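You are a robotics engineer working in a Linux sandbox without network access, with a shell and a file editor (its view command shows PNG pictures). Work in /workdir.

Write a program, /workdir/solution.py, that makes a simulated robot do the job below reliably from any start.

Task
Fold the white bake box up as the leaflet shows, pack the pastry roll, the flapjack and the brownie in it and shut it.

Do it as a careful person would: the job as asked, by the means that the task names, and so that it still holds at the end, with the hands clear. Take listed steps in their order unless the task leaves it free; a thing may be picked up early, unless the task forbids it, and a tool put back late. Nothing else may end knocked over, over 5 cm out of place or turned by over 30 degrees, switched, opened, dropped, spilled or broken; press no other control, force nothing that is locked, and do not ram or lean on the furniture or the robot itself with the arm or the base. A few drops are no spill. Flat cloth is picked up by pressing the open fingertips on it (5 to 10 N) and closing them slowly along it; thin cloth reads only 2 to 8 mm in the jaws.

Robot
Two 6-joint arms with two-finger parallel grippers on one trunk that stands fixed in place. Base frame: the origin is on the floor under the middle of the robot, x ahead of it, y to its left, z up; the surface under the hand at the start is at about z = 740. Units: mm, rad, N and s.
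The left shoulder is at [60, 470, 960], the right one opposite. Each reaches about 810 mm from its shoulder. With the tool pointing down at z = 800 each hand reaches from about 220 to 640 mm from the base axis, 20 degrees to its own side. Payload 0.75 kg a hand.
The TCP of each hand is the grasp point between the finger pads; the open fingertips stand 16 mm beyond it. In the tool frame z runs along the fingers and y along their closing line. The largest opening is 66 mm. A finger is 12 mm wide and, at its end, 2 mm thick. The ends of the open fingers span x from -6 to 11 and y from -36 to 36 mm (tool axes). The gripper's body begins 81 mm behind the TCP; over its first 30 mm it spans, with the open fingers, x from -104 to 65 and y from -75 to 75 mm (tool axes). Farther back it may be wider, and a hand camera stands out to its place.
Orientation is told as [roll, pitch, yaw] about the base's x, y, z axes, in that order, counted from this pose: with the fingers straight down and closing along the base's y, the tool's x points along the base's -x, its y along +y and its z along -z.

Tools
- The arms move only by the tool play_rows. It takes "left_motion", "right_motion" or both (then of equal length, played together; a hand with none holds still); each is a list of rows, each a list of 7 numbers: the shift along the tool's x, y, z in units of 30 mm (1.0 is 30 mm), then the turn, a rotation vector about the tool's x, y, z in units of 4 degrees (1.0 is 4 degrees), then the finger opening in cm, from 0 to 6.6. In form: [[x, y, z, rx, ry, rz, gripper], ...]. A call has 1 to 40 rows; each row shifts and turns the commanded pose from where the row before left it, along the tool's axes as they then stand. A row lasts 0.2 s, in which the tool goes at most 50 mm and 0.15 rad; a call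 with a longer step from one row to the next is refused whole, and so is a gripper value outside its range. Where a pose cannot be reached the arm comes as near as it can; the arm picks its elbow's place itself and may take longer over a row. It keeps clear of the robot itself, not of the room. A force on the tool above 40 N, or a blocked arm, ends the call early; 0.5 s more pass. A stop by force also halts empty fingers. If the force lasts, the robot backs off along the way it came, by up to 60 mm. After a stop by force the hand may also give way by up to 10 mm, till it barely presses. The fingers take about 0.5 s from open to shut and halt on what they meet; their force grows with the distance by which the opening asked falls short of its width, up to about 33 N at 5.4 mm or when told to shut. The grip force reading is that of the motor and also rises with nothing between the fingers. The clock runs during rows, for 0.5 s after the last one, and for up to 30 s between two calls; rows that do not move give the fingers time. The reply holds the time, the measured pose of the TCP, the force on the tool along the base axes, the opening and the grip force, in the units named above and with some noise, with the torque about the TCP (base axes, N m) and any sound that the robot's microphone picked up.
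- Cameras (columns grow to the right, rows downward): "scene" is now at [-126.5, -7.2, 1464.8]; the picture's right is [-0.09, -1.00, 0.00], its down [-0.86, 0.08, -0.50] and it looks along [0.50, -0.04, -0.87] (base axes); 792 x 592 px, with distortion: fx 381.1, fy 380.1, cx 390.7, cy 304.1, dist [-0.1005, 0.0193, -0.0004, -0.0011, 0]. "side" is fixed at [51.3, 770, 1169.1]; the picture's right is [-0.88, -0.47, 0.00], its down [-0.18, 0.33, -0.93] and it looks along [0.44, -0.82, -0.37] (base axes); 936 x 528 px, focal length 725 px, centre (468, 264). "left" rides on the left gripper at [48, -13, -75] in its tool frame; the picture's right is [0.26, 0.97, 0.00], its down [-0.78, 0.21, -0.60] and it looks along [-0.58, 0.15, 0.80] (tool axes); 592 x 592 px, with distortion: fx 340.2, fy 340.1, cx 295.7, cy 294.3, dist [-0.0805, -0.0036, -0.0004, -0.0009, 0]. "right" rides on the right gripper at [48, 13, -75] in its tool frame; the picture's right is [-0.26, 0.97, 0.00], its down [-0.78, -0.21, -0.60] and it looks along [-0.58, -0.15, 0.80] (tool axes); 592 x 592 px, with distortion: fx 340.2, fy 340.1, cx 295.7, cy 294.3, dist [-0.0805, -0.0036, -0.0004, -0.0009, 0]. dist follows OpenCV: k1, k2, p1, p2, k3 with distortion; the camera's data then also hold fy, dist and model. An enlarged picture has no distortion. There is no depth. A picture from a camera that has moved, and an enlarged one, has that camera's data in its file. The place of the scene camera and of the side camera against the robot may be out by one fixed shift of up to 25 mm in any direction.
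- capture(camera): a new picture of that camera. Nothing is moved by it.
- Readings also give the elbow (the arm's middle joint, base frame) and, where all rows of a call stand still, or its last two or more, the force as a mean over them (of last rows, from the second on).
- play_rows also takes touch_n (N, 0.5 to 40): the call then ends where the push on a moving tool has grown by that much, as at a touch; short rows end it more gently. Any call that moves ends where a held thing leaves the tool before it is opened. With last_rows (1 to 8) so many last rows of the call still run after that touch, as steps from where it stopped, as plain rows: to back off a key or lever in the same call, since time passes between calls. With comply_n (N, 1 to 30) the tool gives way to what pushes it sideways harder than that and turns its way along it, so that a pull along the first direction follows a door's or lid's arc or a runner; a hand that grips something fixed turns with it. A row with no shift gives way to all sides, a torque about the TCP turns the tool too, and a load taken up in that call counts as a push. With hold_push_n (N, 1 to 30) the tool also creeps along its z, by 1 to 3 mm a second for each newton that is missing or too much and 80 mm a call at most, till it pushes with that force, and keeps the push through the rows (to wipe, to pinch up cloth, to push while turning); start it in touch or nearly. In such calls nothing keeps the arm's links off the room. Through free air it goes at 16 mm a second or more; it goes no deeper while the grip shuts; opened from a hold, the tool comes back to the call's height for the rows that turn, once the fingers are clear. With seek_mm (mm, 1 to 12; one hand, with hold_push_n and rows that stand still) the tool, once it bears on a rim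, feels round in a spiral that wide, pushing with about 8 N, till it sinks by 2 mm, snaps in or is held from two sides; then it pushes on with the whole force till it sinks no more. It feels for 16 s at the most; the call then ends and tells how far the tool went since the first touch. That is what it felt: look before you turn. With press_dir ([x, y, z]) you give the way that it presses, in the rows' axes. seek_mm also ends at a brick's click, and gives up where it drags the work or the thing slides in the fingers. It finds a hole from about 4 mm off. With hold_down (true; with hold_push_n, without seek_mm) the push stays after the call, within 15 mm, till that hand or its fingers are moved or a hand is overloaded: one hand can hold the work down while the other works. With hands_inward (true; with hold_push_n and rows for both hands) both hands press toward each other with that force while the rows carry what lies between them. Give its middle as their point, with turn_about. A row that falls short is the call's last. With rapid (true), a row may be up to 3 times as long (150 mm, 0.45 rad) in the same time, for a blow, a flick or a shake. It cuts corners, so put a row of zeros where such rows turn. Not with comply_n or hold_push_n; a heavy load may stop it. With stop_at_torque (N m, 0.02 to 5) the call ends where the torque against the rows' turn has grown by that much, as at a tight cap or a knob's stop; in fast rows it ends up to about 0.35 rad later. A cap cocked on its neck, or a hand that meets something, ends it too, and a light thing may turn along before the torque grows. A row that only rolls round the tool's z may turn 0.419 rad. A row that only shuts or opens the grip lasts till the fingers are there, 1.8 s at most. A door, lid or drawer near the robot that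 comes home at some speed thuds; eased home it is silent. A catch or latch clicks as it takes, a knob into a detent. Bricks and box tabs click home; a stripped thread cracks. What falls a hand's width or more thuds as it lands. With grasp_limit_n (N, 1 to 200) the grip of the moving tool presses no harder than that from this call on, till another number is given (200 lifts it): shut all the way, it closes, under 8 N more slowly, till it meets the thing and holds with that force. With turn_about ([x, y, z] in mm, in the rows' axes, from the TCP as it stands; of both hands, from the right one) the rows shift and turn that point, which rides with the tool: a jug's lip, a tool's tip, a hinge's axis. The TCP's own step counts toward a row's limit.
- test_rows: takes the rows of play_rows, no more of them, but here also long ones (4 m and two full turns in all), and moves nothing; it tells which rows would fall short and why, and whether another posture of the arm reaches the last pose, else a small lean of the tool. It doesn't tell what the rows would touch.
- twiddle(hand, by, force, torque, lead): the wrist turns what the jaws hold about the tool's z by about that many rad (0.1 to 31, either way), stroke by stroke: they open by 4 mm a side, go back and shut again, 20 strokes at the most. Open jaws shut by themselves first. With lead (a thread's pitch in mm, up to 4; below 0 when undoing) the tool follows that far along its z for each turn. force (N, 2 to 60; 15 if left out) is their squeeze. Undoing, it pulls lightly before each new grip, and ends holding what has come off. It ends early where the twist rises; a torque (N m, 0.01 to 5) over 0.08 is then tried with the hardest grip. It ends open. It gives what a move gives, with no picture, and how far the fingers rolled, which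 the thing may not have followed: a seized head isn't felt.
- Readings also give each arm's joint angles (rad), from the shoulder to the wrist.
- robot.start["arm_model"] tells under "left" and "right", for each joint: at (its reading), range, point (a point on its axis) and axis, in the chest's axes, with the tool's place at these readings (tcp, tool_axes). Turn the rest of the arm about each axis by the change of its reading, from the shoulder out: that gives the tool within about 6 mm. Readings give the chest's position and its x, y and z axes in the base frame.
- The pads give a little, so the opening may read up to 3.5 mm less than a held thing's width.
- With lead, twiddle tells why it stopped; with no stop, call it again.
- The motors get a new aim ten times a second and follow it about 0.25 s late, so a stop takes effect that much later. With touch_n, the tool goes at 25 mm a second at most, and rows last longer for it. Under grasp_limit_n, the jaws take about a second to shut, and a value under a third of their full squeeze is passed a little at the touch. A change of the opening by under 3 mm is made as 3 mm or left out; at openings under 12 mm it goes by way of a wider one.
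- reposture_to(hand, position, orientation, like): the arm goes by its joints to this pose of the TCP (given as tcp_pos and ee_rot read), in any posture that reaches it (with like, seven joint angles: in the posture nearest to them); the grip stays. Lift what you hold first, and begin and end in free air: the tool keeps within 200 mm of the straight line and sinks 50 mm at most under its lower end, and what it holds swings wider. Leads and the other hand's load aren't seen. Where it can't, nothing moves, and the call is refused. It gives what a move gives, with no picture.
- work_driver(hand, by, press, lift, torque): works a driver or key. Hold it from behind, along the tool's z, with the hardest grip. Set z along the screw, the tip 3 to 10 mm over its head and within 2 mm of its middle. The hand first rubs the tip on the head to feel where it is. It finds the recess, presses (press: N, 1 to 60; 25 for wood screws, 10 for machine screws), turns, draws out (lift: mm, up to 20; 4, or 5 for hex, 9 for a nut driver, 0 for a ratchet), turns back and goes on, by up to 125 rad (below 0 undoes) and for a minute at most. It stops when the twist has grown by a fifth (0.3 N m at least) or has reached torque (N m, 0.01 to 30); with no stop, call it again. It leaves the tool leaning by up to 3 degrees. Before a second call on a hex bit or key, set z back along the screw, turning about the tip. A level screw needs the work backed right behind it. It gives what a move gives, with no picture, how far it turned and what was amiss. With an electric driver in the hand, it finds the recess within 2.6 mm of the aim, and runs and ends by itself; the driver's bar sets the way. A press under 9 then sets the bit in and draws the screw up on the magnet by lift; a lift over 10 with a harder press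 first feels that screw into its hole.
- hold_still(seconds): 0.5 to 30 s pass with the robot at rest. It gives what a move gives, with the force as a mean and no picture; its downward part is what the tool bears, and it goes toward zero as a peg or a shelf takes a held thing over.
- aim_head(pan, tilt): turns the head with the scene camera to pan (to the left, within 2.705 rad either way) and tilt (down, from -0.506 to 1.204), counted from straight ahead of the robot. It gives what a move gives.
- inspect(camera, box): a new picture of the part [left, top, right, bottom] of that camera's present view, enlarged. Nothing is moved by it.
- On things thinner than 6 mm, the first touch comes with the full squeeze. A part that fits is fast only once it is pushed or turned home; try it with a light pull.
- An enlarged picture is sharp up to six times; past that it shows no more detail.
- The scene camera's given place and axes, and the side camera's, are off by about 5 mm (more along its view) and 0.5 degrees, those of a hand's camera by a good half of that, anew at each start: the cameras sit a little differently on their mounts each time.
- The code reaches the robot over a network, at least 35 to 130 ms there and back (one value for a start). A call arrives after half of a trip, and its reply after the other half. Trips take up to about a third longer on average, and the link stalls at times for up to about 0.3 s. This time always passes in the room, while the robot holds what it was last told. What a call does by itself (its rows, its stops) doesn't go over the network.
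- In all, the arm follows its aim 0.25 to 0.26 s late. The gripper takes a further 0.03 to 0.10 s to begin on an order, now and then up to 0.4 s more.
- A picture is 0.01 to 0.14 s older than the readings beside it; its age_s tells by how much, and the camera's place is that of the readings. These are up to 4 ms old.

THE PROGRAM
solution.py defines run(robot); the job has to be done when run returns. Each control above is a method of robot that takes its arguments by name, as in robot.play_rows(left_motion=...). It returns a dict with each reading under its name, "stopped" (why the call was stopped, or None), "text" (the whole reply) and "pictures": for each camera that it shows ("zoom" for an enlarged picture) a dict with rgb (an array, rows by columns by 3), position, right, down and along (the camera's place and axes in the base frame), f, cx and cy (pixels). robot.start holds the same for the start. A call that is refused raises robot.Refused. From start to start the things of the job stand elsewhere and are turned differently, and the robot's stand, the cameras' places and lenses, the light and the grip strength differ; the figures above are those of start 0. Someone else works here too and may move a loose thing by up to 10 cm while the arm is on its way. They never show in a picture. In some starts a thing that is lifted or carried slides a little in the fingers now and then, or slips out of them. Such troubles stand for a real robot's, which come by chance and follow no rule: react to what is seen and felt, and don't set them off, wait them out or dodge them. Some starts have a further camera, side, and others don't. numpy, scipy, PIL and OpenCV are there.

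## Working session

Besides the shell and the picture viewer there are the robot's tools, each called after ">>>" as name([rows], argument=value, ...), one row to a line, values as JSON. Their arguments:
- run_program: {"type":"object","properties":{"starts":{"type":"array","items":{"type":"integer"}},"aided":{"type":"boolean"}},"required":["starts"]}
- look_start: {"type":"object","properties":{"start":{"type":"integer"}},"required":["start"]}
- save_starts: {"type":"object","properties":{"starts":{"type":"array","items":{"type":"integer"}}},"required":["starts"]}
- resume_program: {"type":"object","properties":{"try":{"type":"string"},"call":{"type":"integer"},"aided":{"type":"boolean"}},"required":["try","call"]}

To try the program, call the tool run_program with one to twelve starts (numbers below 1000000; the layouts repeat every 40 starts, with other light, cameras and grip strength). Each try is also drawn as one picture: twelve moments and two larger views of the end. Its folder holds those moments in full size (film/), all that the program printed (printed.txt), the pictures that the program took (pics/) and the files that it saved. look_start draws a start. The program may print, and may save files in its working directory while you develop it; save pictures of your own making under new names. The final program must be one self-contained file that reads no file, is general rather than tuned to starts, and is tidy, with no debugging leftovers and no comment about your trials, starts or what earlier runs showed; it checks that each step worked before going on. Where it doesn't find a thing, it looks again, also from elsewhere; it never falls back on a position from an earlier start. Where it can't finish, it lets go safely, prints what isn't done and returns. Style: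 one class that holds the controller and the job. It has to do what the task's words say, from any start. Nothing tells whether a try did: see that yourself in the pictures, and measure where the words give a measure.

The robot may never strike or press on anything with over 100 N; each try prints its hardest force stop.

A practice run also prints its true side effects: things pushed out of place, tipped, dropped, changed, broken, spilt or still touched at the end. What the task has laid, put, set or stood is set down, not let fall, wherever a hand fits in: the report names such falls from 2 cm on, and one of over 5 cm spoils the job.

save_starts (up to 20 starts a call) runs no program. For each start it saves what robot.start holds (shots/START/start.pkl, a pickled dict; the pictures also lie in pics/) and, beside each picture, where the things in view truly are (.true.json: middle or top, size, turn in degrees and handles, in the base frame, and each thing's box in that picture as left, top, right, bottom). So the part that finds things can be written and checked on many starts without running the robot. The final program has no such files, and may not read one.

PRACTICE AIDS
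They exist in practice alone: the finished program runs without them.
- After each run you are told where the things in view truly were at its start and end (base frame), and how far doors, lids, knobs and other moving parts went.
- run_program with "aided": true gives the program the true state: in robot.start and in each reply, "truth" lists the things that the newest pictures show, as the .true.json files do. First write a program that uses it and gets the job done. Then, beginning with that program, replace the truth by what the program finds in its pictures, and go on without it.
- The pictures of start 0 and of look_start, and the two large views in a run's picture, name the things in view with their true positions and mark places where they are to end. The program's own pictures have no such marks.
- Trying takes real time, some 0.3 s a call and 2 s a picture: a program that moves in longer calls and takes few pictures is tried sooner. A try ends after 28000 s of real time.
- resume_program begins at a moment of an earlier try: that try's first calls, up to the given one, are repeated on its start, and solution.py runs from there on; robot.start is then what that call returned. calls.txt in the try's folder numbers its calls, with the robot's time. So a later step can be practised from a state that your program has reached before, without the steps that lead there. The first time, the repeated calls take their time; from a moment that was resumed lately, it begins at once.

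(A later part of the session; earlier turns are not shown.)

```bash
cd /workdir; cat src/p2.py
```

```text
class BakeBoxJob:
    """The controller of both arms and the job. A step that fails raises RuntimeError."""

    def __init__(self, robot):
        self.robot, self.last = robot, robot.start
        self.troubles = (RuntimeError, robot.Refused)
        self.offset = {h: np.zeros(6) for h in HANDS}
        self.cam_error = {camera: np.zeros(6) for camera in (*HANDS, 'scene')}
        self.tints, self.scene = {}, None
        self.slide = {h: np.zeros(6) for h in HANDS}
        self.bias = {h: np.zeros((2, 6)) for h in HANDS}
        self.load = {h: ZERO for h in HANDS}
        self.grip = {h: 66. for h in HANDS}
        self.sent = {h: self.read_joints(h) for h in HANDS}
        self.goal = dict(self.sent)
        self.box = np.array(FOR_WALLS, float)
        self.angle = dict.fromkeys(HINGES, 0.)
        self.doubt = dict.fromkeys(HINGES, 0.)
        self.bakes = {}
        self.carrying = self.clicked = False

    # ------------------------------------------------------------ arms

    def call(self, name, **args):
        reply = getattr(self.robot, name)(**args)
        self.last = {**self.last, **reply}
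        self.clicked |= bool(re.search('heard.*click', reply.get('text', '')))
        return reply

    def wait(self, seconds):
        self.call('hold_still', seconds=seconds)

    def opening(self, hand):
        return self.last[hand + '_opening']

    def read_joints(self, hand):
        coarse = np.delete(np.array(self.last[hand + '_joint angles'], float), 2)
        tool = Rotation.from_euler('xyz', self.last[hand + '_ee_rot']).as_matrix() @ DOWN
        fine = ik(hand, np.array(self.last[hand + '_tcp_pos'], float), tool, coarse)
        return coarse if fine is None or np.abs(fine - coarse).max() > 0.006 else (fine + coarse) / 2

    def tip_pose(self, hand, q):
        """The true middle of the fingertips and the tool's axes at these joint readings."""
        p, tool = fk(hand, q + self.offset[hand])
        return p + tool @ TIP, tool

    def aim(self, hand):
        return self.tip_pose(hand, self.goal[hand])[0]

    def lag(self, hand):
        """How far the fingertips are from where they should be."""
        return self.tip_pose(hand, self.read_joints(hand))[0] - self.aim(hand)

    def solve(self, hand, tip, tool, near=None):
        q = ik(hand, tip - tool @ TIP, tool, None if near is None else near + self.offset[hand])
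        if q is None:
            return None
        q = q - self.offset[hand]
        return q if (q > Q_MIN + 0.01).all() and (q < Q_MAX - 0.01).all() else None

    def drive(self, hand, q, load):
        """The joint command under which the soft arm comes to q, against its friction and pushing with the load."""
        g, slide = gravity(hand, q), self.slide[hand]
        sag = np.array([0, 3.0, 4.0, 15, 0, 0]) * g
        friction = np.array([3.5, 17 + 0.7 * abs(g[1]), 10, 3.5, 4.5, 4.5])
        learnt = (self.bias[hand][0] * (1 - slide) + self.bias[hand][1] * (1 + slide)) / 2
        p, tool, points, axes = chain(hand, q)
        push = np.cross(axes, p + tool @ TIP - points) @ load / 1000 / STIFFNESS
        return np.clip(q + (slide * friction - sag) / 1000 + learnt + push, Q_MIN, Q_MAX)

    def rows(self, hand, q, grip, load):
        """The rows that take the commanded pose on to these joint angles, opening and push."""
        self.slide[hand] = np.clip(self.slide[hand] + (q - self.goal[hand]) / 0.002, -1, 1)
        command = self.drive(hand, q, load)
        (p0, t0), (p1, t1) = fk(hand, self.sent[hand]), fk(hand, command)
        twist = rotvec(t0.T @ t1)
        count = int(max(np.linalg.norm(p1 - p0) / 48, np.linalg.norm(twist) / 0.145)) + 1
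        self.goal[hand], self.sent[hand], self.grip[hand], self.load[hand] = q, command, grip, load
        return [[*map(float, (t0 @ rotmat(twist * k / count)).T @ (p1 - p0) / count / 30),
                 *map(float, np.degrees(twist) / count / 4), float(np.clip(grip / 10, 0, 6.6))] for k in range(count)]

    def play(self, hand, steps, **options):
        while steps:
            rows, owners = [], []
            for index, step in enumerate(steps):
                rows += self.rows(hand, *step)
                owners += [index] * (len(rows) - len(owners))
                if len(rows) > 34:
                    break
            reply, done = self.call('play_rows', **{hand + '_motion': rows}, **options), owners[-1] + 1
            stopped = reply['stopped']
            if stopped or 'out of reach' in reply['text']:
                self.resync(hand)
            if stopped:
                if self.carrying or 'left the tool' not in stopped:
                    raise RuntimeError(stopped)
                row = re.search(r'row (\d+)', stopped)
                done = max(1, owners[min(int(row.group(1)), len(owners)) - 1]) if row else done
            steps = steps[done:]

    def resync(self, hand):
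        """Makes the commanded pose the measured one, so that it is known again."""
        q = self.read_joints(hand)
        p, tool = fk(hand, q)
        try:
            self.call('reposture_to', hand=hand, position=p.tolist(),
                      orientation=Rotation.from_matrix(tool @ DOWN).as_euler('xyz').tolist())
        except self.robot.Refused:
            pass
        self.sent[hand], self.goal[hand] = q, self.read_joints(hand)
        self.slide[hand], self.load[hand] = np.zeros(6), ZERO

    def move(self, hand, *points, speed=100, spin=0.45, **options):
        """Goes straight through points (tip, tool, opening, push); what is None or left out stays as it is."""
        q, steps = self.goal[hand], []
        old = (*self.tip_pose(hand, q), self.grip[hand], self.load[hand])
        for point in points:
            new = [last if x is None else x for x, last in zip((*point, None, None, None, None), old)]
            twist = rotvec(new[1] @ old[1].T)
            count = int(np.ceil(max(np.linalg.norm(new[0] - old[0]) / speed, np.linalg.norm(twist) / spin,
                                    np.linalg.norm(new[3] - old[3]) / 15, 0.1) / 0.2))
            for u in np.arange(1, count + 1) / count:
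                tip, _, grip, load = (a + u * (b - a) for a, b in zip(old, new))
                q = self.solve(hand, tip, rotmat(u * twist) @ old[1], q)
                if q is None:
                    raise RuntimeError(f'the {hand} hand cannot reach {np.round(new[0])}')
                steps.append((q, grip, load))
            old = new
        self.play(hand, steps, **options)

    def swing(self, hand, tip, tool, grip=None):
        """Goes by the joints through free air, with no part of the hand sinking under the lower end of the way."""
        start, end = self.goal[hand], self.solve(hand, tip, tool)
        if end is None:
            raise RuntimeError(f'the {hand} hand cannot reach {np.round(tip)}')

        def lowest(q):
            p, axes = self.tip_pose(hand, q)
            return p[2] + (HAND_CORNERS @ axes[2]).min()

        change, floor, steps = np.abs(end - start), min(lowest(start), lowest(end)), []
        count = int(max(change @ [700, 650, 500, 200, 220, 0] / 26, change.sum() / 0.1, 1)) + 1
        for q in np.linspace(start, end, count + 1)[1:]:
            q = q - EY[[0, 1, 0, 0, 0, 0]] * max(floor - lowest(q), 0) / 400
            steps.append((q, self.grip[hand] if grip is None else grip, ZERO))
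        self.play(hand, steps)

    def settle(self, hand):
        """In free air: takes out what friction and sag have left between the aim and the readings."""
        for _ in range(3):
            error, slide = self.goal[hand] - self.read_joints(hand), self.slide[hand]
            wrong = np.flatnonzero(np.abs(error) * [550, 500, 350, 200, 220, 60] > 1.2)
            if not len(wrong):
                return
            for j in wrong:
                if abs(slide[j]) > 0.9:
                    way = int(slide[j] > 0)
                    self.bias[hand][way, j] = np.clip(self.bias[hand][way, j] + 0.5 * error[j], -0.012, 0.012)
                slide[j] = np.sign(error[j])
            self.move(hand, (), ())

    def push(self, hand, force):
        self.move(hand, (None, None, None, -force * EZ))

    def squeeze(self, hand, opening, force=200):
        self.move(hand, (None, None, opening), (), grasp_limit_n=force)

    def rise(self, hand, height):
        """Stops pushing and takes the fingertips up to this height over the table, drawing in where it must."""
        tip, tool = self.tip_pose(hand, self.goal[hand])
        if tip[2] < TABLE + height - 1 or self.load[hand].any():
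            tip[2] = max(tip[2], TABLE + height)
            while np.linalg.norm(tip - 216 * tool[:, 2] - SHOULDER[hand]) > 602:
                tip = tip + 3 * unit(SHOULDER[hand] - tip)
            self.move(hand, (None, None, None, ZERO), (tip,), speed=120)

    def travel(self, hand, pose, height):
        """Goes, no lower than this height, to stand over a pose (tip, tool, opening)."""
        self.rise(hand, height)
        self.swing(hand, np.r_[pose[0][:2], max(TABLE + height, pose[0][2] + 15)], *pose[1:3])

    def land(self, hand, pose, force, **options):
        """Comes down on a surface from above and presses on it."""
        tip, tool, grip = pose
        self.move(hand, (np.r_[tip[:2], self.aim(hand)[2]], tool, grip), (tip + 8 * EZ,), speed=70)
        self.settle(hand)
        self.move(hand, (tip,), (None, None, None, -force * EZ), speed=20, **options)

    def park(self, hand):
        if np.linalg.norm(self.aim(hand) - REST[hand]) > 40:
            self.rise(hand, min(self.box_height() + 25, 230 if hand == RIGHT else 110))
            self.swing(hand, REST[hand], DOWN, 66)
            self.resync(hand)

    def withdraw(self):
        """Lets go of whatever is held, a bake only once it is low, and takes both hands out of the way."""
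        carrying, self.carrying = self.carrying, False
        for hand in HANDS:
            self.resync(hand)
            if hand == LEFT and carrying and self.opening(hand) > 15:
                low = np.r_[self.aim(hand)[:2], min(self.aim(hand)[2], TABLE + 14)]
                try:
                    self.move(hand, (low,), speed=25, touch_n=8)
                except self.troubles:
                    pass
            self.squeeze(hand, min(66, self.opening(hand) + 10))
            self.park(hand)

    def best_flip(self, poses):
        """Which way round (0 or 180) the right hand goes through poses(flip) with the least roll of its wrist."""
        def roll(flip):
            q, most = None, 0
            for tip, tool, *_ in poses(flip):
                q = self.solve(RIGHT, tip, tool, q)
                if q is None:
                    break
                most = max(most, abs(q[5]))
            return most + 10 * (q is None)
        return min((0, 180), key=roll)

    def reach(self, pose, rolls):
        """The last of these rolls up to which the right hand follows pose(roll) smoothly."""
        q, best = self.goal[RIGHT], rolls[0]
        for roll in rolls:
            new = self.solve(RIGHT, *pose(roll)[:2], q)
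            if new is None or (roll > rolls[0] and np.abs(new - q).max() > 0.25):
                break
            best, q = roll, new
        return best

    # ------------------------------------------------------------ the box's frame

    def state(self, angles=()):
        return np.r_[self.box, list({**self.angle, **dict(angles)}.values())]

    def world(self, point):
        return placed(point, self.box)

    def local(self, point):
        return (point - self.world(ZERO)) @ rz(self.box[2])

    def spot(self, panel, point, angles=()):
        """Where a point of the flat blank (z from the card's middle, inward) lies in the box's frame."""
        spins, shifts = frames(self.state(angles))
        return self.local(spins[INDEX[panel]] @ point + shifts[INDEX[panel]])

    def box_height(self):
        return np.vstack(panel_corners(self.state()))[:, 2].max() - TABLE

    def pose(self, point, spin, lean=0, way=0, opening=None):
        return self.world(point), rz(self.box[2]) @ tilted(spin, lean, way), opening

    def leaning(self, hand, point, lean, opening=0):
        """A pose at a point of the box with the wrist leant towards the shoulder, for reach."""
        tip = self.world(point)
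        way = bearing(SHOULDER[hand] - tip)
        return tip, tilted(way + 180, lean, way), opening

    def stand(self, foot, way, roll, width, flip, opening=None):
        """A pose with one fingertip at the foot and the other that far off towards 'way', raised by the roll."""
        across = rz(way) @ [cos(roll), 0, sin(roll)]
        return self.pose(foot + across * width / 2, way - 90 + flip, roll, way + 180,
                         width if opening is None else opening)

    def expect(self, name, angle, doubt):
        self.angle[name], self.doubt[name] = angle, doubt

    # ------------------------------------------------------------ seeing

    def view(self, camera, around=None, size=None):
        """A picture and its camera's true pose; of the scene camera also enlarged, around a point."""
        if around is None:
            pic = dict(self.call('capture', camera=camera)['pictures'][camera])
            self.scene = pic if camera == 'scene' else self.scene
        else:
            eye, axes = self.cam_pose(self.scene)
            middle, shape = project(self.scene, around, eye, axes), np.array(self.scene['rgb'].shape[1::-1])
            half = size * self.scene['f'] / np.linalg.norm(around - eye) * shape / shape[0]
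            corner = np.clip(middle - half, 0, shape - 2 * half)
            box = np.r_[corner, corner + 2 * half].astype(int).tolist()
            pic = dict(self.call('inspect', camera=camera, box=box)['pictures']['zoom'])
        pic['camera'] = camera
        if camera in HANDS:
            (eye, axes), (at, turned) = told_pose(pic), mount(camera)
            tool, read = rotmat(rotvec(axes @ turned.T)), self.read_joints(camera)
            q = ik(camera, eye - tool @ at, tool, read)
            pic['q'] = q if q is not None and np.abs(q - read).max() < 0.02 else read
            pic['opening'] = self.opening(camera)
        return prepare(pic), self.cam_pose(pic)

    def cam_pose(self, pic):
        camera = pic['camera']
        error = self.cam_error[camera]
        if camera == 'scene':
            eye, axes = told_pose(pic)
            return eye + error[:3], rotmat(error[3:]) @ axes
        (p, tool), (at, turned) = fk(camera, pic['q'] + self.offset[camera]), mount(camera, error)
        return p + tool @ at, tool @ turned

    def box_view(self):
        corners = np.vstack(panel_corners(self.state()))
        middle = (corners.min(0) + corners.max(0)) / 2
        return self.view('scene', middle, np.linalg.norm(corners - middle, axis=1).max() + 35)

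    def fit(self, views, state, slack):
        """The state that suits the views, the views with their cameras eased to it, and the share of edges seen."""
        state, views = fit_box(views, state, np.r_[slack, slack, slack / 2.3, list(self.doubt.values())])
        marks = edge_marks(views[0], state)
        return state, views, (marks > 0.5).sum() / max(len(marks), 70)

    def locate(self, view, yaws):
        """Searches the whole table for the box."""
        fits = [self.fit([view], np.r_[place, self.state()[3:]], 8)
                for place in search_box(view, self.state(), yaws)[:3]]
        return max(fits, key=lambda fit: fit[2], default=(self.state(), [view], 0))

    def look(self, *hinges, hand=None):
        """Measures the box, searching widely for the angles of these hinges. False if it isn't made out."""
        views = [self.box_view()]
        state, _, share = self.fit(views, self.state(), 10)
        if share < 0.7:
            other, _, other_share = self.locate(views[0], self.box[2] + np.arange(-40, 41, 4))
            state, share = (other, other_share) if other_share > share else (state, share)
        if share < 0.5:
            return False
        if hand:
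            views.append(self.view(hand))
        state, views, _ = self.fit(views, state, 3)
        for name in hinges:
            k, group = 2 + INDEX[name], {name}
            for other in HINGES:
                group |= {other} if PANELS[other][0] in group else set()

            def merit(angle):
                tried = np.r_[state[:k], angle, state[k + 1:]]
                seen = sum((edge_marks(view, tried, group) - 0.4).sum() for view in views)
                return seen - 0.5 * ((angle - self.angle[name]) / max(self.doubt[name], 8)) ** 2

            state[k] = max(np.arange(0, 111, 2.), key=merit)
        self.doubt.update(dict.fromkeys(hinges, 3.))
        state = self.fit(views, state, 2)[0] if hinges else state
        self.box, self.angle = np.r_[state[:2], wrap(state[2])], dict(zip(HINGES, state[3:]))
        return True

    def survey(self, *hinges):
        """Measures the box with both hands out of the way, searching the whole scene if need be."""
        for hand in HANDS:
            self.park(hand)
        for _ in range(3):
            if self.look(*hinges):
                return
            self.box = self.locate(self.view('scene'), np.arange(0, 360, 5))[0][:3]
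        raise RuntimeError('the box is not to be made out')

    def hover(self, pose, *hinges, height=80):
        """Brings the right hand over pose() and measures the box from there."""
        for _ in range(3):
            before = pose()[0]
            self.travel(RIGHT, pose(), height)
            if not self.look(*hinges, hand=RIGHT):
                self.park(RIGHT)
                if not self.look(*hinges):
                    raise RuntimeError('the box is not to be made out')
            if np.linalg.norm(pose()[0] - before) < 30:
                return
        raise RuntimeError('the box keeps moving')

    def warm_view(self, camera, *zoom):
        """A view with, for each pixel, how much more richly coloured than the table it is; 0 where that's hidden."""
        pic, cam = self.view(camera, *zoom)
        card, wood = self.tints[camera]
        rgb = cv2.GaussianBlur(pic['smooth'], (0, 0), 1)
        pic['tints'] = ((tints(rgb) - card) * WOOD.sum() / (wood - card).sum()).astype(np.float32)
        richness = pic['tints'] @ [1.5, 1] / (WOOD @ [1.5, 1])
        hidden = (pic['clear'] < 0.5) & (richness < 1.1) & (rgb[..., 0] < 0.28 * np.percentile(rgb[..., 0], 95))
        pic['warm'] = (np.clip((richness - 1.22) / 0.2, -1, 1) * ~hidden).astype(np.float32)
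        return pic, cam

    def find_bakes(self, wanted):
        self.park(LEFT)
        for zoom in ((np.array([450, 90, TABLE]), 400), (np.array([430, -100, TABLE]), 450), ()):
            self.bakes = search_bakes(self.warm_view('scene', *zoom))
            if wanted in self.bakes:
                return
        raise RuntimeError(f'the {wanted} is not to be seen')

    def find_blank(self):
        for hand in HANDS:
            self.resync(hand)
            self.park(hand)
        for pan, tilt in ((-0.1, 0.9), (-0.4, 0.9), (0.25, 0.9), (-0.1, 0.7)):
            self.call('aim_head', pan=pan, tilt=tilt)
            self.box = self.locate(self.view('scene'), np.arange(0, 360, 5))[0][:3]
            view = self.box_view()
            self.box = self.fit([view], self.state(), 8)[0][:3]
            if match_outline(*view, self.box):
                return
        raise RuntimeError('the flat box is not to be seen')

    def calibrate(self, *hands):
        """Finds the arms' joint offsets and the cameras' true mounts from views of the flat blank."""
        for _ in range(3):
            start, matches, fingers = self.box.copy(), [match_outline(*self.box_view(), self.box)], {}
            for hand in hands:
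                middle, pics = self.world((0, -60, 0)), []
                for x, y, z, *turn in VIEWS[hand]:
                    tip, tool = middle + (x, y, z), tilted(*turn)
                    if self.solve(hand, tip, tool) is not None:
                        self.swing(hand, tip, tool, 66)
                        self.settle(hand)
                        view = self.view(hand)
                        pics.append(view[0])
                        matches.append(match_outline(*view, self.box))
                fingers[hand] = match_fingers(hand, pics) if pics else None
                self.park(hand)
            self.survey()
            matches = [m for m in matches if m]
            cameras = [m['pic']['camera'] for m in matches]
            unmoved = np.abs(self.box - start).max() < 5
            if unmoved and 'scene' in cameras and all(cameras.count(hand) >= 3 for hand in hands):
                self.adjust(matches, fingers)
                for camera in set(cameras):
                    self.tints[camera] = np.median([m['tints'] for m in matches if m['pic']['camera'] == camera], 0)
                return
        raise RuntimeError('the cameras do not make out the flat box')

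    def adjust(self, matches, fingers):
        """Takes on the joint offsets, camera mounts and place of the blank that explain all matches together."""
        spread = np.r_[[0.015, 0.015, 0.015, 0.05, 0.03, 0.05] * 2, ([3.] * 3 + [0.004] * 3) * 2,
                       [15.] * 3, [0.01] * 3, 100, 100, 60]
        prior = np.r_[np.zeros(30), self.box]
        start = np.concatenate([*self.offset.values(), *self.cam_error.values(), self.box])

        def misfit(match, places, cam):
            return ((project(match['pic'], places, *cam) - match['found']) * match['normal']).sum(1)

        def residuals(y):
            *parts, self.box = np.split(y * spread + prior, range(6, 31, 6))
            self.offset, self.cam_error = dict(zip(HANDS, parts)), dict(zip(self.cam_error, parts[2:]))
            return np.concatenate([misfit(m, self.world(m['points']), self.cam_pose(m['pic'])) / 2 for m in matches]
                                  + [misfit(m, m['points'], mount(hand, self.cam_error[hand]))
                                     for hand, m in fingers.items()] + [y])

        residuals(least_squares(residuals, (start - prior) / spread, loss='soft_l1', f_scale=1.5, max_nfev=30).x)
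```

```bash
cd /workdir; sed -n 1,330p src/p3.py
```

```text
    # ------------------------------------------------------------ moving the box

    def insist(self, what, done, act, tries=4):
        """Acts until done() holds; after a try that went wrong the hands draw back and the box is looked at anew."""
        for _ in range(tries):
            if done():
                return
            try:
                act()
            except self.troubles as trouble:
                print(f'{what}: {trouble}')
                self.withdraw()
                self.survey(*[name for name in HINGES if self.doubt[name] > 5])
        if not done():
            raise RuntimeError(f'{what} did not work')

    def misplaced(self, target):
        return np.hypot(*(self.box - target)[:2]) + 2.5 * abs(wrap(self.box[2] - target[2]))

    def place(self, target, tolerance=12):
        self.insist('sliding the box', lambda: self.misplaced(target) < tolerance, lambda: self.slide_box(target), 8)

    def slide_box(self, target):
        """Presses both open fingertips on the card and slides it towards the target."""
        turn = np.clip(wrap(target[2] - self.box[2]), -60, 60)
        foot = np.array([0, -25 if self.angle['right side'] > 20 else -60, CARD])
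        middle = placed(foot, target)
        end = np.r_[middle[:2] - (rz(self.box[2] + turn) @ foot)[:2], self.box[2] + turn]

        def pose(flip):
            return self.pose(foot, 90 + flip, opening=66)

        def slid(flip):
            return middle, rz(end[2]) @ tilted(90 + flip)

        flip = self.best_flip(lambda f: [pose(f), slid(f)])
        self.hover(lambda: pose(flip), height=self.box_height() + 60)
        self.land(RIGHT, pose(flip), 8)
        self.move(RIGHT, slid(flip), speed=60, spin=0.25)
        self.box = end
        self.survey()

    # ------------------------------------------------------------ creasing

    def hinge(self, name):
        """A point of a hinge that lies flat, the way to its panel's free edge, and the distance to that edge."""
        _, at, way, shape = PANELS[name]
        length = 54.8 if name == 'top' else max((np.array(shape) - at) @ way)
        return np.array([*at, CARD]), np.array([*way, 0.]), length

    def crease(self, name, station, least, rest):
        """Folds a panel up till it stays at no less than the least angle."""
        def over(flip):
            at, way, length = self.hinge(name)
            return self.stand(at - way * 8, bearing(way), 0, 66, flip)

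        def act():
            self.place(station, 32)
            at, way, _ = self.hinge(name)
            flip = self.best_flip(lambda f: [self.stand(at - way * 15, bearing(way), roll, 50, f)
                                             for roll in (0, 20, 40)])
            if np.linalg.norm(self.aim(RIGHT) - over(flip)[0]) > 120:
                self.hover(lambda: over(flip), height=max(80, self.box_height() + 25))
            if self.angle[name] < 32:
                self.pry(name, flip, len(misses))
            else:
                self.stroke(name, flip, rest / KEPT_SHARE)
            self.hover(lambda: over(flip), name)
            if self.angle[name] < 6:
                misses.append(name)

        misses = []
        self.insist(f'folding the {name}', lambda: self.angle[name] >= least, act, 12)

    def pry(self, name, flip, misses):
        """One fingertip stands on the card by the hinge; the other pinches the free edge and rolls it up."""
        at, way, length = self.hinge(name)
        angle = self.angle[name]
        width = min(66, length * cos(angle) + 19)
        gap = min(7.5, (width - length * cos(angle)) / 2)
        foot, inward = at + way * (length * cos(angle) + gap - width), -rz(self.box[2]) @ way
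        level = (0, -0.8, 0.8)[misses % 3] - np.degrees(CARD / width)

        def pose(roll, width, opening=None):
            return self.stand(foot, bearing(way), roll, width, flip, opening)

        def load(roll):
            return 3 * inward - (10.5 + 2 * sin(roll)) * EZ

        def holds():
            return self.last['right_finger_force'] > 2

        self.land(RIGHT, pose(level, width), 8)
        limit = (34 if name == 'top' else 20) if angle < 6 else self.reach(lambda r: pose(r, 40), range(0, 54, 2)) - 2
        self.move(RIGHT, pose(level, width - gap, width - gap - 7), (), (None, None, None, 3 * inward - 9 * EZ),
                  grasp_limit_n=8)
        if holds():
            now, roll = self.opening(RIGHT), 7
            self.expect(name, angle + 8, 15)
            self.move(RIGHT, (*pose(3, now, now - 7), load(0)), pose(roll, now, now - 7),
                      spin=0.1 if angle < 6 else 0.2)
            while holds() and roll < limit:
                now, roll = self.opening(RIGHT), min(roll + 15, limit)
                self.move(RIGHT, (*pose(roll, now - 2, now - 9), load(roll)), spin=0.22)
            if holds():
                self.wait(4)
            now = self.opening(RIGHT)
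            self.expect(name, max(angle, 0.55 * (angle + 1.2 * roll) - 2), 12)
            self.move(RIGHT, (*pose(roll / 2, now, now - 4), -7 * EZ))
        self.squeeze(RIGHT, width)
        self.move(RIGHT, (*pose(0, width), ZERO))

    def stroke(self, name, flip, peak):
        """One fingertip stands on the card inside the hinge; the other sweeps the raised panel over towards it."""
        at, way, length = self.hinge(name)

        def edge(angle):
            return -length * cos(angle) - 1.5 * sin(angle), length * sin(angle) - 1.5 * cos(angle) - 1.5

        def touching(angle, most):
            """Roll and opening at which the moving finger holds the panel at this angle."""
            x, z = edge(angle)
            far, slope = np.hypot(inside - x, z), bearing((inside - x, z))
            roll = most if angle > 120 else min(most, slope - np.degrees(np.arcsin(min(14 / far, 1))))
            if angle < roll + 85:
                return roll, far * (cos(slope - roll) - 0.095 * sin(slope - roll))
            return roll, (inside * sin(angle) + 1.5 + 1.5 * cos(angle)) / sin(angle - roll)

        def pose(roll, width, opening=None):
            return self.stand(at - way * inside, bearing(way), roll, min(width, 66), flip, opening)

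        start = self.angle[name]
        x, z = edge(start)
        inside = min(length - 4, np.sqrt(63.5 ** 2 - z * z) + x)
        peak = min(peak, max(a for a in range(90, 170) if edge(a)[0] < inside + 1.2 * edge(a)[1]))
        roll, width = touching(start, 45)
        self.land(RIGHT, pose(roll, width + 6), 9)
        most, inward = self.reach(lambda r: pose(r, 25), range(int(roll), 47, 2)) - 1, -rz(self.box[2]) @ way
        self.expect(name, KEPT_SHARE * peak, 15)
        for angle in (*np.arange(start + 12, peak - 8, 20), peak):
            roll, width = touching(angle, most)
            self.move(RIGHT, (*pose(roll, width, width - 1), 2 * inward - (11 + 2 * (angle > 110)) * EZ),
                      spin=0.25, speed=20, grasp_limit_n=200)
            if self.lag(RIGHT)[2] > 9:
                raise RuntimeError('the finger is caught on the edge')
        self.wait(8)
        roll, width = touching(max(start, KEPT_SHARE * peak), most)
        self.move(RIGHT, (*pose(roll, width + 7), -6 * EZ), speed=30)

    # ------------------------------------------------------------ the walls

    def pin(self, point, lean=33):
        """The left hand holds the card down with its shut fingertips."""
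        pose = self.leaning(LEFT, point, lean)
        self.travel(LEFT, pose, 78)
        self.land(LEFT, pose, 9, grasp_limit_n=10)

    def fold_ear(self, name, sx, sy):
        """Grips an ear from above and swings it far in, while the left hand holds the blank."""
        wall = PANELS[name][0]

        def pose(angle, flip, upright=None, opening=None):
            point = self.spot(name, (sx * 125.5, sy * 106.7, 0), {name: angle, wall: upright or self.angle[wall]})
            return self.pose(point, sy * (sx * angle - 90) + flip, opening=opening)

        if not self.load[LEFT].any():
            self.place(FOR_WALLS)
            self.pin((-sx * 64, 158, CARD))
        start = self.angle[name]
        flip = self.best_flip(lambda f: [pose(a, f) for a in np.linspace(start, 153, 6)])
        self.hover(lambda: pose(start, flip, opening=24))
        tip = pose(start, flip)[0]
        self.move(RIGHT, (np.r_[tip[:2], self.aim(RIGHT)[2]],), pose(start, flip), speed=70)
        self.doubt[name] = 40
        self.squeeze(RIGHT, 0, 5)
        if self.opening(RIGHT) < 0.9 or self.lag(RIGHT)[2] > 8:
            raise RuntimeError('the ear is not between the fingers')
        self.move(RIGHT, *[pose(a, flip, 92) for a in np.linspace(start, 153, 11)[1:]])
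        self.wait(8)
        self.move(RIGHT, *[pose(a, flip, 90) for a in np.linspace(153, 92, 5)[1:]])
        self.squeeze(RIGHT, 16)
        self.expect(name, 89, 8)
        self.rise(RIGHT, 80)
        self.look(name, hand=RIGHT)

    def fold_ears(self):
        for sx, side in ((-1, 'right'), (1, 'left')):
            for sy, end in ((1, 'front'), (-1, 'back')):
                name = f'{side} {end} ear'
                self.insist(f'folding the {name}', lambda: self.angle[name] > 60, lambda: self.fold_ear(name, sx, sy))
            self.park(LEFT)

    def raise_front(self):
        """The right hand holds the base while the left gets under the inner wall and lifts the front wall."""
        if self.angle['front'] < 10:
            self.crease('top', FOR_WALLS, 20, 20)
        self.place(FOR_WALLS)
        flip = self.best_flip(lambda f: [self.stand((0, 2, CARD), 90, 30, 0, f)])
        self.hover(lambda: self.stand((0, 2, CARD), 90, 30, 0, flip), height=max(80, self.box_height() + 20))
        self.land(RIGHT, self.stand((0, 2, CARD), 90, 30, 0, flip), 10)
        front, top = self.angle['front'], self.angle['top']

        def pose(front, top, along, lean, off=1.5, lower=0):
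            point = self.spot('inner', (-30, 131.9 + along, -off), {'front': front, 'top': top})
            return self.leaning(LEFT, point - lower * EZ, lean)

        path = [(front, top + 4, 48, 35, 0, 12), (3, 42, 48, 35, 0, 12), (15, 45, 48, 36, 0, 12),
                (30, 45, 40, 39, 1.5, 3), (45, 45, 37, 43), (60, 42, 37, 47), (75, 40, 37, 51), (90, 36, 37, 54),
                (97, 34, 37, 55)]
        tip, tool, _ = pose(front, top, 48, 35, 0, 12)
        tip = tip + rz(self.box[2]) @ (0, 14, 0)
        self.travel(LEFT, (tip, tool, 0), 75)
        self.move(LEFT, (tip,), grasp_limit_n=10)
        self.settle(LEFT)
        self.expect('front', 52, 15)
        self.expect('top', 28, 10)
        self.move(LEFT, *[pose(*step) for step in path if step[0] >= front or front < 3], speed=40)
        self.wait(8)
        self.move(LEFT, pose(75, 30, 37, 51), pose(50, 20, 37, 45, 10), speed=60)
        self.rise(LEFT, 130)
        self.survey('front', 'top')

    def fold_over(self):
        """The right hand holds the back down while the left folds the inner wall over the ears, into the box."""
        def anchor(flip):
            return self.pose((0, -100, CARD), 90 + flip, 25, -90, 56)

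        def pose(front, top, inner, along, roll=0, width=0, off=2.7, opening=None):
            angles = {'front': front, 'top': top, 'inner': max(inner, start['inner'])}
            tool = rz(self.box[2]) @ ry(-22) @ rx(-roll) @ DOWN
            tip = self.world(self.spot('inner', (-15, 131.9 + along, -off), angles))
            return tip + tool[:, 1] * width / 2, tool, width if opening is None else opening

        self.place(FOR_LOCKING, 10)
        flip = self.best_flip(lambda f: [anchor(f)])
        self.hover(lambda: anchor(flip), height=125)
        self.land(RIGHT, anchor(flip), 10)
        self.look('front', 'top')
        start = dict(self.angle)
        front, top = start['front'], start['top']
        first = pose(front, top, 0, 35, 42, 0, 15)
        self.travel(LEFT, first, first[0][2] - TABLE + 60)
        self.move(LEFT, first, grasp_limit_n=200)
        self.settle(LEFT)
        for name in ('front', 'top', 'inner'):
            self.expect(name, 88, 25)
        path = ((0, front, top, 0, 35, 42), (0, max(front, 70), top + 9, 0, 35, 32), (1, 90, top + 19, 0, 35, 20),
                (3, 91, max(70, top + 19), 0, 35, 8, 48), (4, 91, 90, 0, 35, 0, 53), (4, 90, 96, 16, 35, 0, 52),
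                (4, 90, 97, 34, 36, 0, 44), (4, 90, 97, 50, 37, 0, 34), (2, 90, 97, 58, 38, 0, 28))
        for force, *step in path:
            self.move(LEFT, (*pose(*step), -force * EZ), speed=40)
        self.move(LEFT, (*pose(90, 90, 90, 36, 0, 10, 1.5, 0), ZERO), (), (), speed=30)
        self.wait(3)
        tip = self.aim(LEFT)
        self.move(LEFT, (tip + 5 * EZ, None, None, 4 * EZ), (), (tip, None, None, -4 * EZ), (), speed=20)
        self.move(LEFT, (None, None, 24, ZERO), ())
        self.rise(LEFT, 120)
        self.survey('front', 'top', 'inner')

    def seat_front(self):
        """Presses on the wall's top, so that the tabs click into their slots."""
        flip = self.best_flip(lambda f: [self.pose((0, 69, 55), 90 + f)])
        self.hover(lambda: self.pose((0, 69, 55), 90 + flip, opening=0), height=100)
        self.land(RIGHT, self.pose((0, 69, 55), 90 + flip, opening=0), 4)
        for force in (8, 13):
            self.push(RIGHT, force)
        if self.clicked:
            for name in HINGES:
                if self.angle[name] > 50:
                    self.expect(name, 90, 1.5)
        self.survey()

    def lock_front(self):
        if self.angle['front'] < 75 or self.angle['top'] + self.angle['inner'] < 150:
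            self.fold_over()
        if self.angle['front'] > 75:
            self.seat_front()

    def raise_back(self):
        """The left hand holds the base while the right takes the far wing and swings back wall and lid up."""
        def pose(back, flip, opening=None):
            point = self.spot('left wing', (108.8, -195, 0), {'back': back})
            return self.pose(point, 90 + flip, back - 40, 90, opening)

        self.place(FOR_PACKING)
        start = self.angle['back']
        flip = self.best_flip(lambda f: [pose(back, f) for back in (start, 40, 74)])
        self.pin((-30, 5, CARD), 32)
        self.look()
        tip, tool, _ = pose(start, flip)
        self.travel(RIGHT, (tip - 80 * tool[:, 2], tool, 30), 90)
        self.move(RIGHT, (tip - 60 * tool[:, 2],), (tip,), speed=70)
        self.squeeze(RIGHT, 0, 10)
        if self.opening(RIGHT) < 0.9:
            raise RuntimeError('the wing is not between the fingers')
        self.expect('back', 34, 15)
        self.move(RIGHT, *[pose(back, flip) for back in np.linspace(start, 74, 11)], speed=60)
        self.wait(8)
        self.move(RIGHT, *[pose(back, flip) for back in np.linspace(74, 38, 5)], speed=60)
        self.squeeze(RIGHT, 26)
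        tip, tool, _ = pose(38, flip)
        self.move(RIGHT, (tip - 90 * tool[:, 2],))
        self.survey('back')

    def fold(self):
        self.place(FOR_WALLS, 25)
        self.calibrate(RIGHT, LEFT)
        self.crease('right side', (382, -235, 0), 80, 88)
        self.place(FOR_WALLS)
        self.crease('left side', FOR_WALLS, 80, 88)
        self.fold_ears()
        self.insist('raising the front wall', lambda: self.angle['front'] > 38, self.raise_front)
        self.insist('locking the front wall', lambda: self.clicked and self.angle['inner'] > 80, self.lock_front)
        self.place(FOR_NEAR_WING)
        self.crease('right wing', FOR_NEAR_WING, 88, 94)
        self.place(FOR_FAR_WING)
        self.crease('left wing', FOR_FAR_WING, 88, 94)
        self.crease('flap', (372, -135, -8), 50, 58)
        self.insist('raising the back wall', lambda: self.angle['back'] > 24, self.raise_back)

    # ------------------------------------------------------------ packing

    def grasp(self, name):
        """The best pose for the left hand at a bake, and its lean: along the bake, askew only for reach."""
        x, y, yaw = self.bakes[name]
        options = []
        for turn, lean, tilt, skew in itertools.product(range(0, 360, 90 if name == 'brownie' else 180), (30, 38, 45),
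                                                        (0, -6, 6, -12, 12), (0, -10, 10, -20, 20)):
            tool = rz(yaw + turn + skew) @ rx(tilt) @ ry(-lean) @ DOWN
            centre = np.array([x, y, TABLE + 4 + BAKES[name][2] / 2])
```

```bash
cd /workdir; sed -n 331,800p src/p3.py
```

```text
            tip = centre + tool[:, 2] * (BAKES[name][2] / 2 - 9 - abs(tilt) / 5) / cos(lean)
            body, q = tip + HAND_CORNERS @ tool.T, self.solve(LEFT, tip, tool)
            if q is not None and np.linalg.norm(body[-1] - SHOULDER[LEFT]) < 594:
                over_deck = (body[:, 0] < 210) & (body[:, 2] < 875)
                cost = lean / 4 + abs(tilt) + 1.5 * abs(skew) + 100 * over_deck.any() + 20 * (abs(q[5]) > 2.6)
                cost += 6 * unit(tool[:2, 2]) @ unit((SHOULDER[LEFT] - tip)[:2]) + 15 * (body[:4, 1].min() < 0)
                options.append((cost, turn, lean, tilt, skew))
        if not options:
            raise RuntimeError(f'the {name} is out of reach')
        _, turn, lean, tilt, skew = min(options)

        def pose(place, tilt=0, lean=lean):
            tool = rz(place[2]) @ rx(tilt) @ ry(-lean) @ DOWN
            centre = np.array([*place[:2], TABLE + 4 + BAKES[name][2] / 2])
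            return centre + tool[:, 2] * (BAKES[name][2] / 2 - 9 - abs(tilt) / 5) / cos(lean), tool

        return pose, turn + skew, tilt

    def put(self, name):
        """Takes a bake, with a soft grip, and sets it down in its lane of the box."""
        self.park(RIGHT)
        pose, turn, tilt = self.grasp(name)
        in_box = np.abs(self.local(placed(ZERO, self.bakes[name]))[:2]).max() < 85
        tip, tool = pose(self.bakes[name] + (0, 0, turn), tilt)
        back = -unit(tool[:, 2] * (1, 1, 0))
        self.travel(LEFT, (tip + 25 * back, tool, min(66, BAKES[name][1] + (12 if in_box else 22))), 85)
        self.move(LEFT, (tip + 25 * back + (60 if in_box else 42) * EZ,))
        self.settle(LEFT)
        place, mark, _ = fit_bake(self.warm_view(LEFT), name, self.bakes[name], 3)
        if mark < 1.3 and not in_box:
            known = self.bakes[name]
            self.find_bakes(name)
            if np.abs(self.bakes[name] - known)[:2].max() > 5:
                return
            self.travel(LEFT, (tip, tool, min(66, BAKES[name][1] + 22)), 85)
        elif not in_box:
            tip, tool = pose((place + self.bakes[name]) / 2 + (0, 0, turn), tilt)
        self.move(LEFT, (tip + 30 * EZ, tool), (tip,), speed=40)
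        self.squeeze(LEFT, 0, 5)
        width = self.opening(LEFT)
        if width < 15:
            self.squeeze(LEFT, 60)
            return self.find_bakes(name)
        self.carrying = True
        self.move(LEFT, (tip + 40 * EZ,), speed=50)
        tip, tool = pose((*self.world((BAKES[name][5], -6, 0))[:2], self.box[2] - 90))
        self.rise(LEFT, 82)
        self.swing(LEFT, tip + 70 * EZ, tool)
        self.move(LEFT, (tip + 32 * EZ,), speed=50)
        self.settle(LEFT)
        if self.opening(LEFT) < 15:
            raise RuntimeError('it has slipped out of the fingers')
        self.move(LEFT, (tip,), speed=25)
        self.carrying = False
        self.squeeze(LEFT, self.opening(LEFT) + 9)
        self.move(LEFT, (tip + 75 * EZ,), speed=50)

    def spread(self):
        """Opens the fingers between the two long bakes, to make room for the brownie."""
        tip, tool, _ = self.pose((0, -10, 12), -90, 30, 90)
        self.travel(LEFT, (tip, tool, 0), 82)
        self.move(LEFT, (tip + 25 * EZ,), speed=60)
        self.settle(LEFT)
        self.move(LEFT, (tip,), speed=30)
        self.move(LEFT, *[(None, None, opening) for opening in range(4, 57, 4)], grasp_limit_n=6)
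        self.move(LEFT, (None, None, 44), (tip + 70 * EZ,), speed=60)

    def packed(self, name, neatly=True):
        """Whether a bake is seen to lie in the box, clear of the lid's wings and flap, and neatly in its lane."""
        self.find_bakes(name)
        x, y, _ = self.local(placed(ZERO, self.bakes[name]))
        lane, askew = BAKES[name][5], abs(wrap(self.bakes[name][2] - self.box[2] - 90, 180))
        inside = abs(x) < 72 and -36 < y < 24
        if not neatly or name == 'brownie':
            return inside and (not neatly or abs(x) < 20)
        return inside and x * np.sign(lane) > 30 and (askew < 10 or abs(x) > 48)

    def pack(self):
        def act():
            self.place(FOR_PACKING, 25)
            if name == 'brownie' and not self.packed(name, False):
                self.spread()
            self.put(name)
            self.survey()

        for name in BAKES:
            self.insist(f'packing the {name}', lambda: self.packed(name), act, 6)

    # ------------------------------------------------------------ shutting

    def shut_lid(self):
        """The right hand sweeps the lid over and backs the rear wall while the left steers the flap in."""
        def sweep(back, lid, along, lean, width=0, off=2.5):
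            finger = self.spot('lid', (0, -125 - along, -off), {'back': back, 'lid': max(lid, start['lid'])})
            return self.stand(finger - width * np.array([0, cos(lean), sin(lean)]), 90, lean, width, flip)

        def backing(lid):
            roll = 90 - lid + np.degrees(np.arcsin((1.5 - 1.5 * cos(lid) + 14.5 * sin(lid)) / 62))
            return self.stand((0, -75.5, 38), 90, roll, 62, flip)

        def on_flap(lid, flap, off=4.5):
            along = min(29, (52.5 + 138.2 * cos(lid) - 63) / sin(lid + flap - 90))
            point = self.spot('flap', (0, -263.2 - along, -off), {'back': 90, 'lid': lid, 'flap': flap})
            return (self.world(point),)

        start, flip, ahead = dict(self.angle), 0, rz(self.box[2]) @ EY
        flip = self.best_flip(lambda f: [self.stand((0, y, z), 90, lean, 0, f)
                                         for y, z, lean in ((-220, 90, 68), (-78, 162, 58), (-50, 50, 15))])
        stop, tool, _ = self.pose((0, 77, 40), -90, 48, 90)
        self.travel(LEFT, (stop + 25 * ahead, tool, 40), 90)
        self.move(LEFT, (stop + 12 * ahead,), (stop,), speed=50, grasp_limit_n=200)
        self.settle(LEFT)
        lean = min(70, 150 - start['back'] - start['lid'])
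        tip, tool, _ = sweep(start['back'], 0, 122, lean, 0, 22)
        self.swing(RIGHT, tip - 60 * ahead + 40 * EZ, tool, 0)
        self.move(RIGHT, (tip,), grasp_limit_n=200)
        self.settle(RIGHT)
        for name in ('back', 'lid', 'flap'):
            self.doubt[name] = 25
        self.move(RIGHT, *[sweep(*step) for step in (
            (start['back'], 0, 122, lean), (70, 0, 114, min(lean, 62)), (90, 0, 110, min(lean, 58)),
            (90, 12, 106, 56), (90, 25, 102, 54))], speed=50)
        for step in ((90, 36, 96, 50), (90, 48, 90, 45), (90, 48, 50, 36), (90, 48, 50, 36, 62)):
            self.move(RIGHT, sweep(*step), speed=40)
            if self.lag(RIGHT)[2] > 9:
                raise RuntimeError('a wing is caught on the wall')
        for lid in (max(50, start['lid']), 58):
            self.move(RIGHT, backing(lid), speed=30)
            self.settle(RIGHT)
        flap = start['flap']
        self.move(LEFT, (stop + 25 * ahead,), (on_flap(58, flap, 18)[0] + 15 * ahead,), on_flap(58, flap, 12))
        self.settle(LEFT)
        self.move(LEFT, *[on_flap(58, angle) for angle in np.linspace(flap, 110, 4)], speed=30)
        for lid, flap, pressed in ((63, 110, 64), (68, 110, 70), (72, 110, 76), (76, 110, 81), (80, 100, 86)):
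            self.move(LEFT, on_flap(lid, flap), speed=30)
            self.move(RIGHT, backing(pressed), speed=30)
        tip = self.aim(LEFT)
        self.move(LEFT, (tip + 25 * ahead + 10 * EZ,), (tip + 60 * ahead + 50 * EZ,), speed=50)
        self.move(RIGHT, (self.aim(RIGHT) - 6 * ahead + 10 * EZ,), speed=20)
        self.move(RIGHT, (self.aim(RIGHT) - 60 * ahead + 60 * EZ,), speed=50)
        for name, angle in (('back', 88), ('lid', 82), ('flap', 85)):
            self.expect(name, angle, 25)
        self.survey('back', 'lid', 'flap')

    def press_lid(self):
        """Presses the tucked lid down level with the rim."""
        flip = self.best_flip(lambda f: [self.pose((0, 50, 54), 90 + f)])
        self.hover(lambda: self.pose((0, 50, 54), 90 + flip, opening=50), height=self.box_height() + 40)
        tip, tool, grip = self.pose((0, 50, 54), 90 + flip, opening=50)
        self.move(RIGHT, (np.r_[tip[:2], self.aim(RIGHT)[2]], tool, grip), (tip + 25 * EZ,), speed=60)
        self.settle(RIGHT)
        self.move(RIGHT, (tip, None, None, -1 * EZ), speed=20)
        self.wait(10)
        self.expect('lid', 92, 8)
        self.survey('lid')

    def shut(self):
        def raised():
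            return 180 - self.angle['back'] - self.angle['lid']

        def act():
            if raised() > 17:
                self.place(FOR_PACKING, 25)
                self.shut_lid()
            else:
                self.press_lid()

        self.insist('shutting the lid', lambda: raised() < 2.5, act, 6)

    def work(self):
        stages = [('finding the box', self.find_blank), ('measuring the arms', lambda: self.calibrate(RIGHT)),
                  ('folding the box', self.fold), ('packing the bakes', self.pack), ('shutting the box', self.shut)]
        try:
            while stages:
                stages[0][1]()
                print(f'done: {stages.pop(0)[0]}')
        except self.troubles as trouble:
            print(f'stopped, as {trouble}; not done: {", ".join(name for name, _ in stages)}')
            try:
                self.withdraw()
            except self.troubles as trouble:
                print(f'the hands could not be drawn back: {trouble}')


def run(robot):
    BakeBoxJob(robot).work()
```

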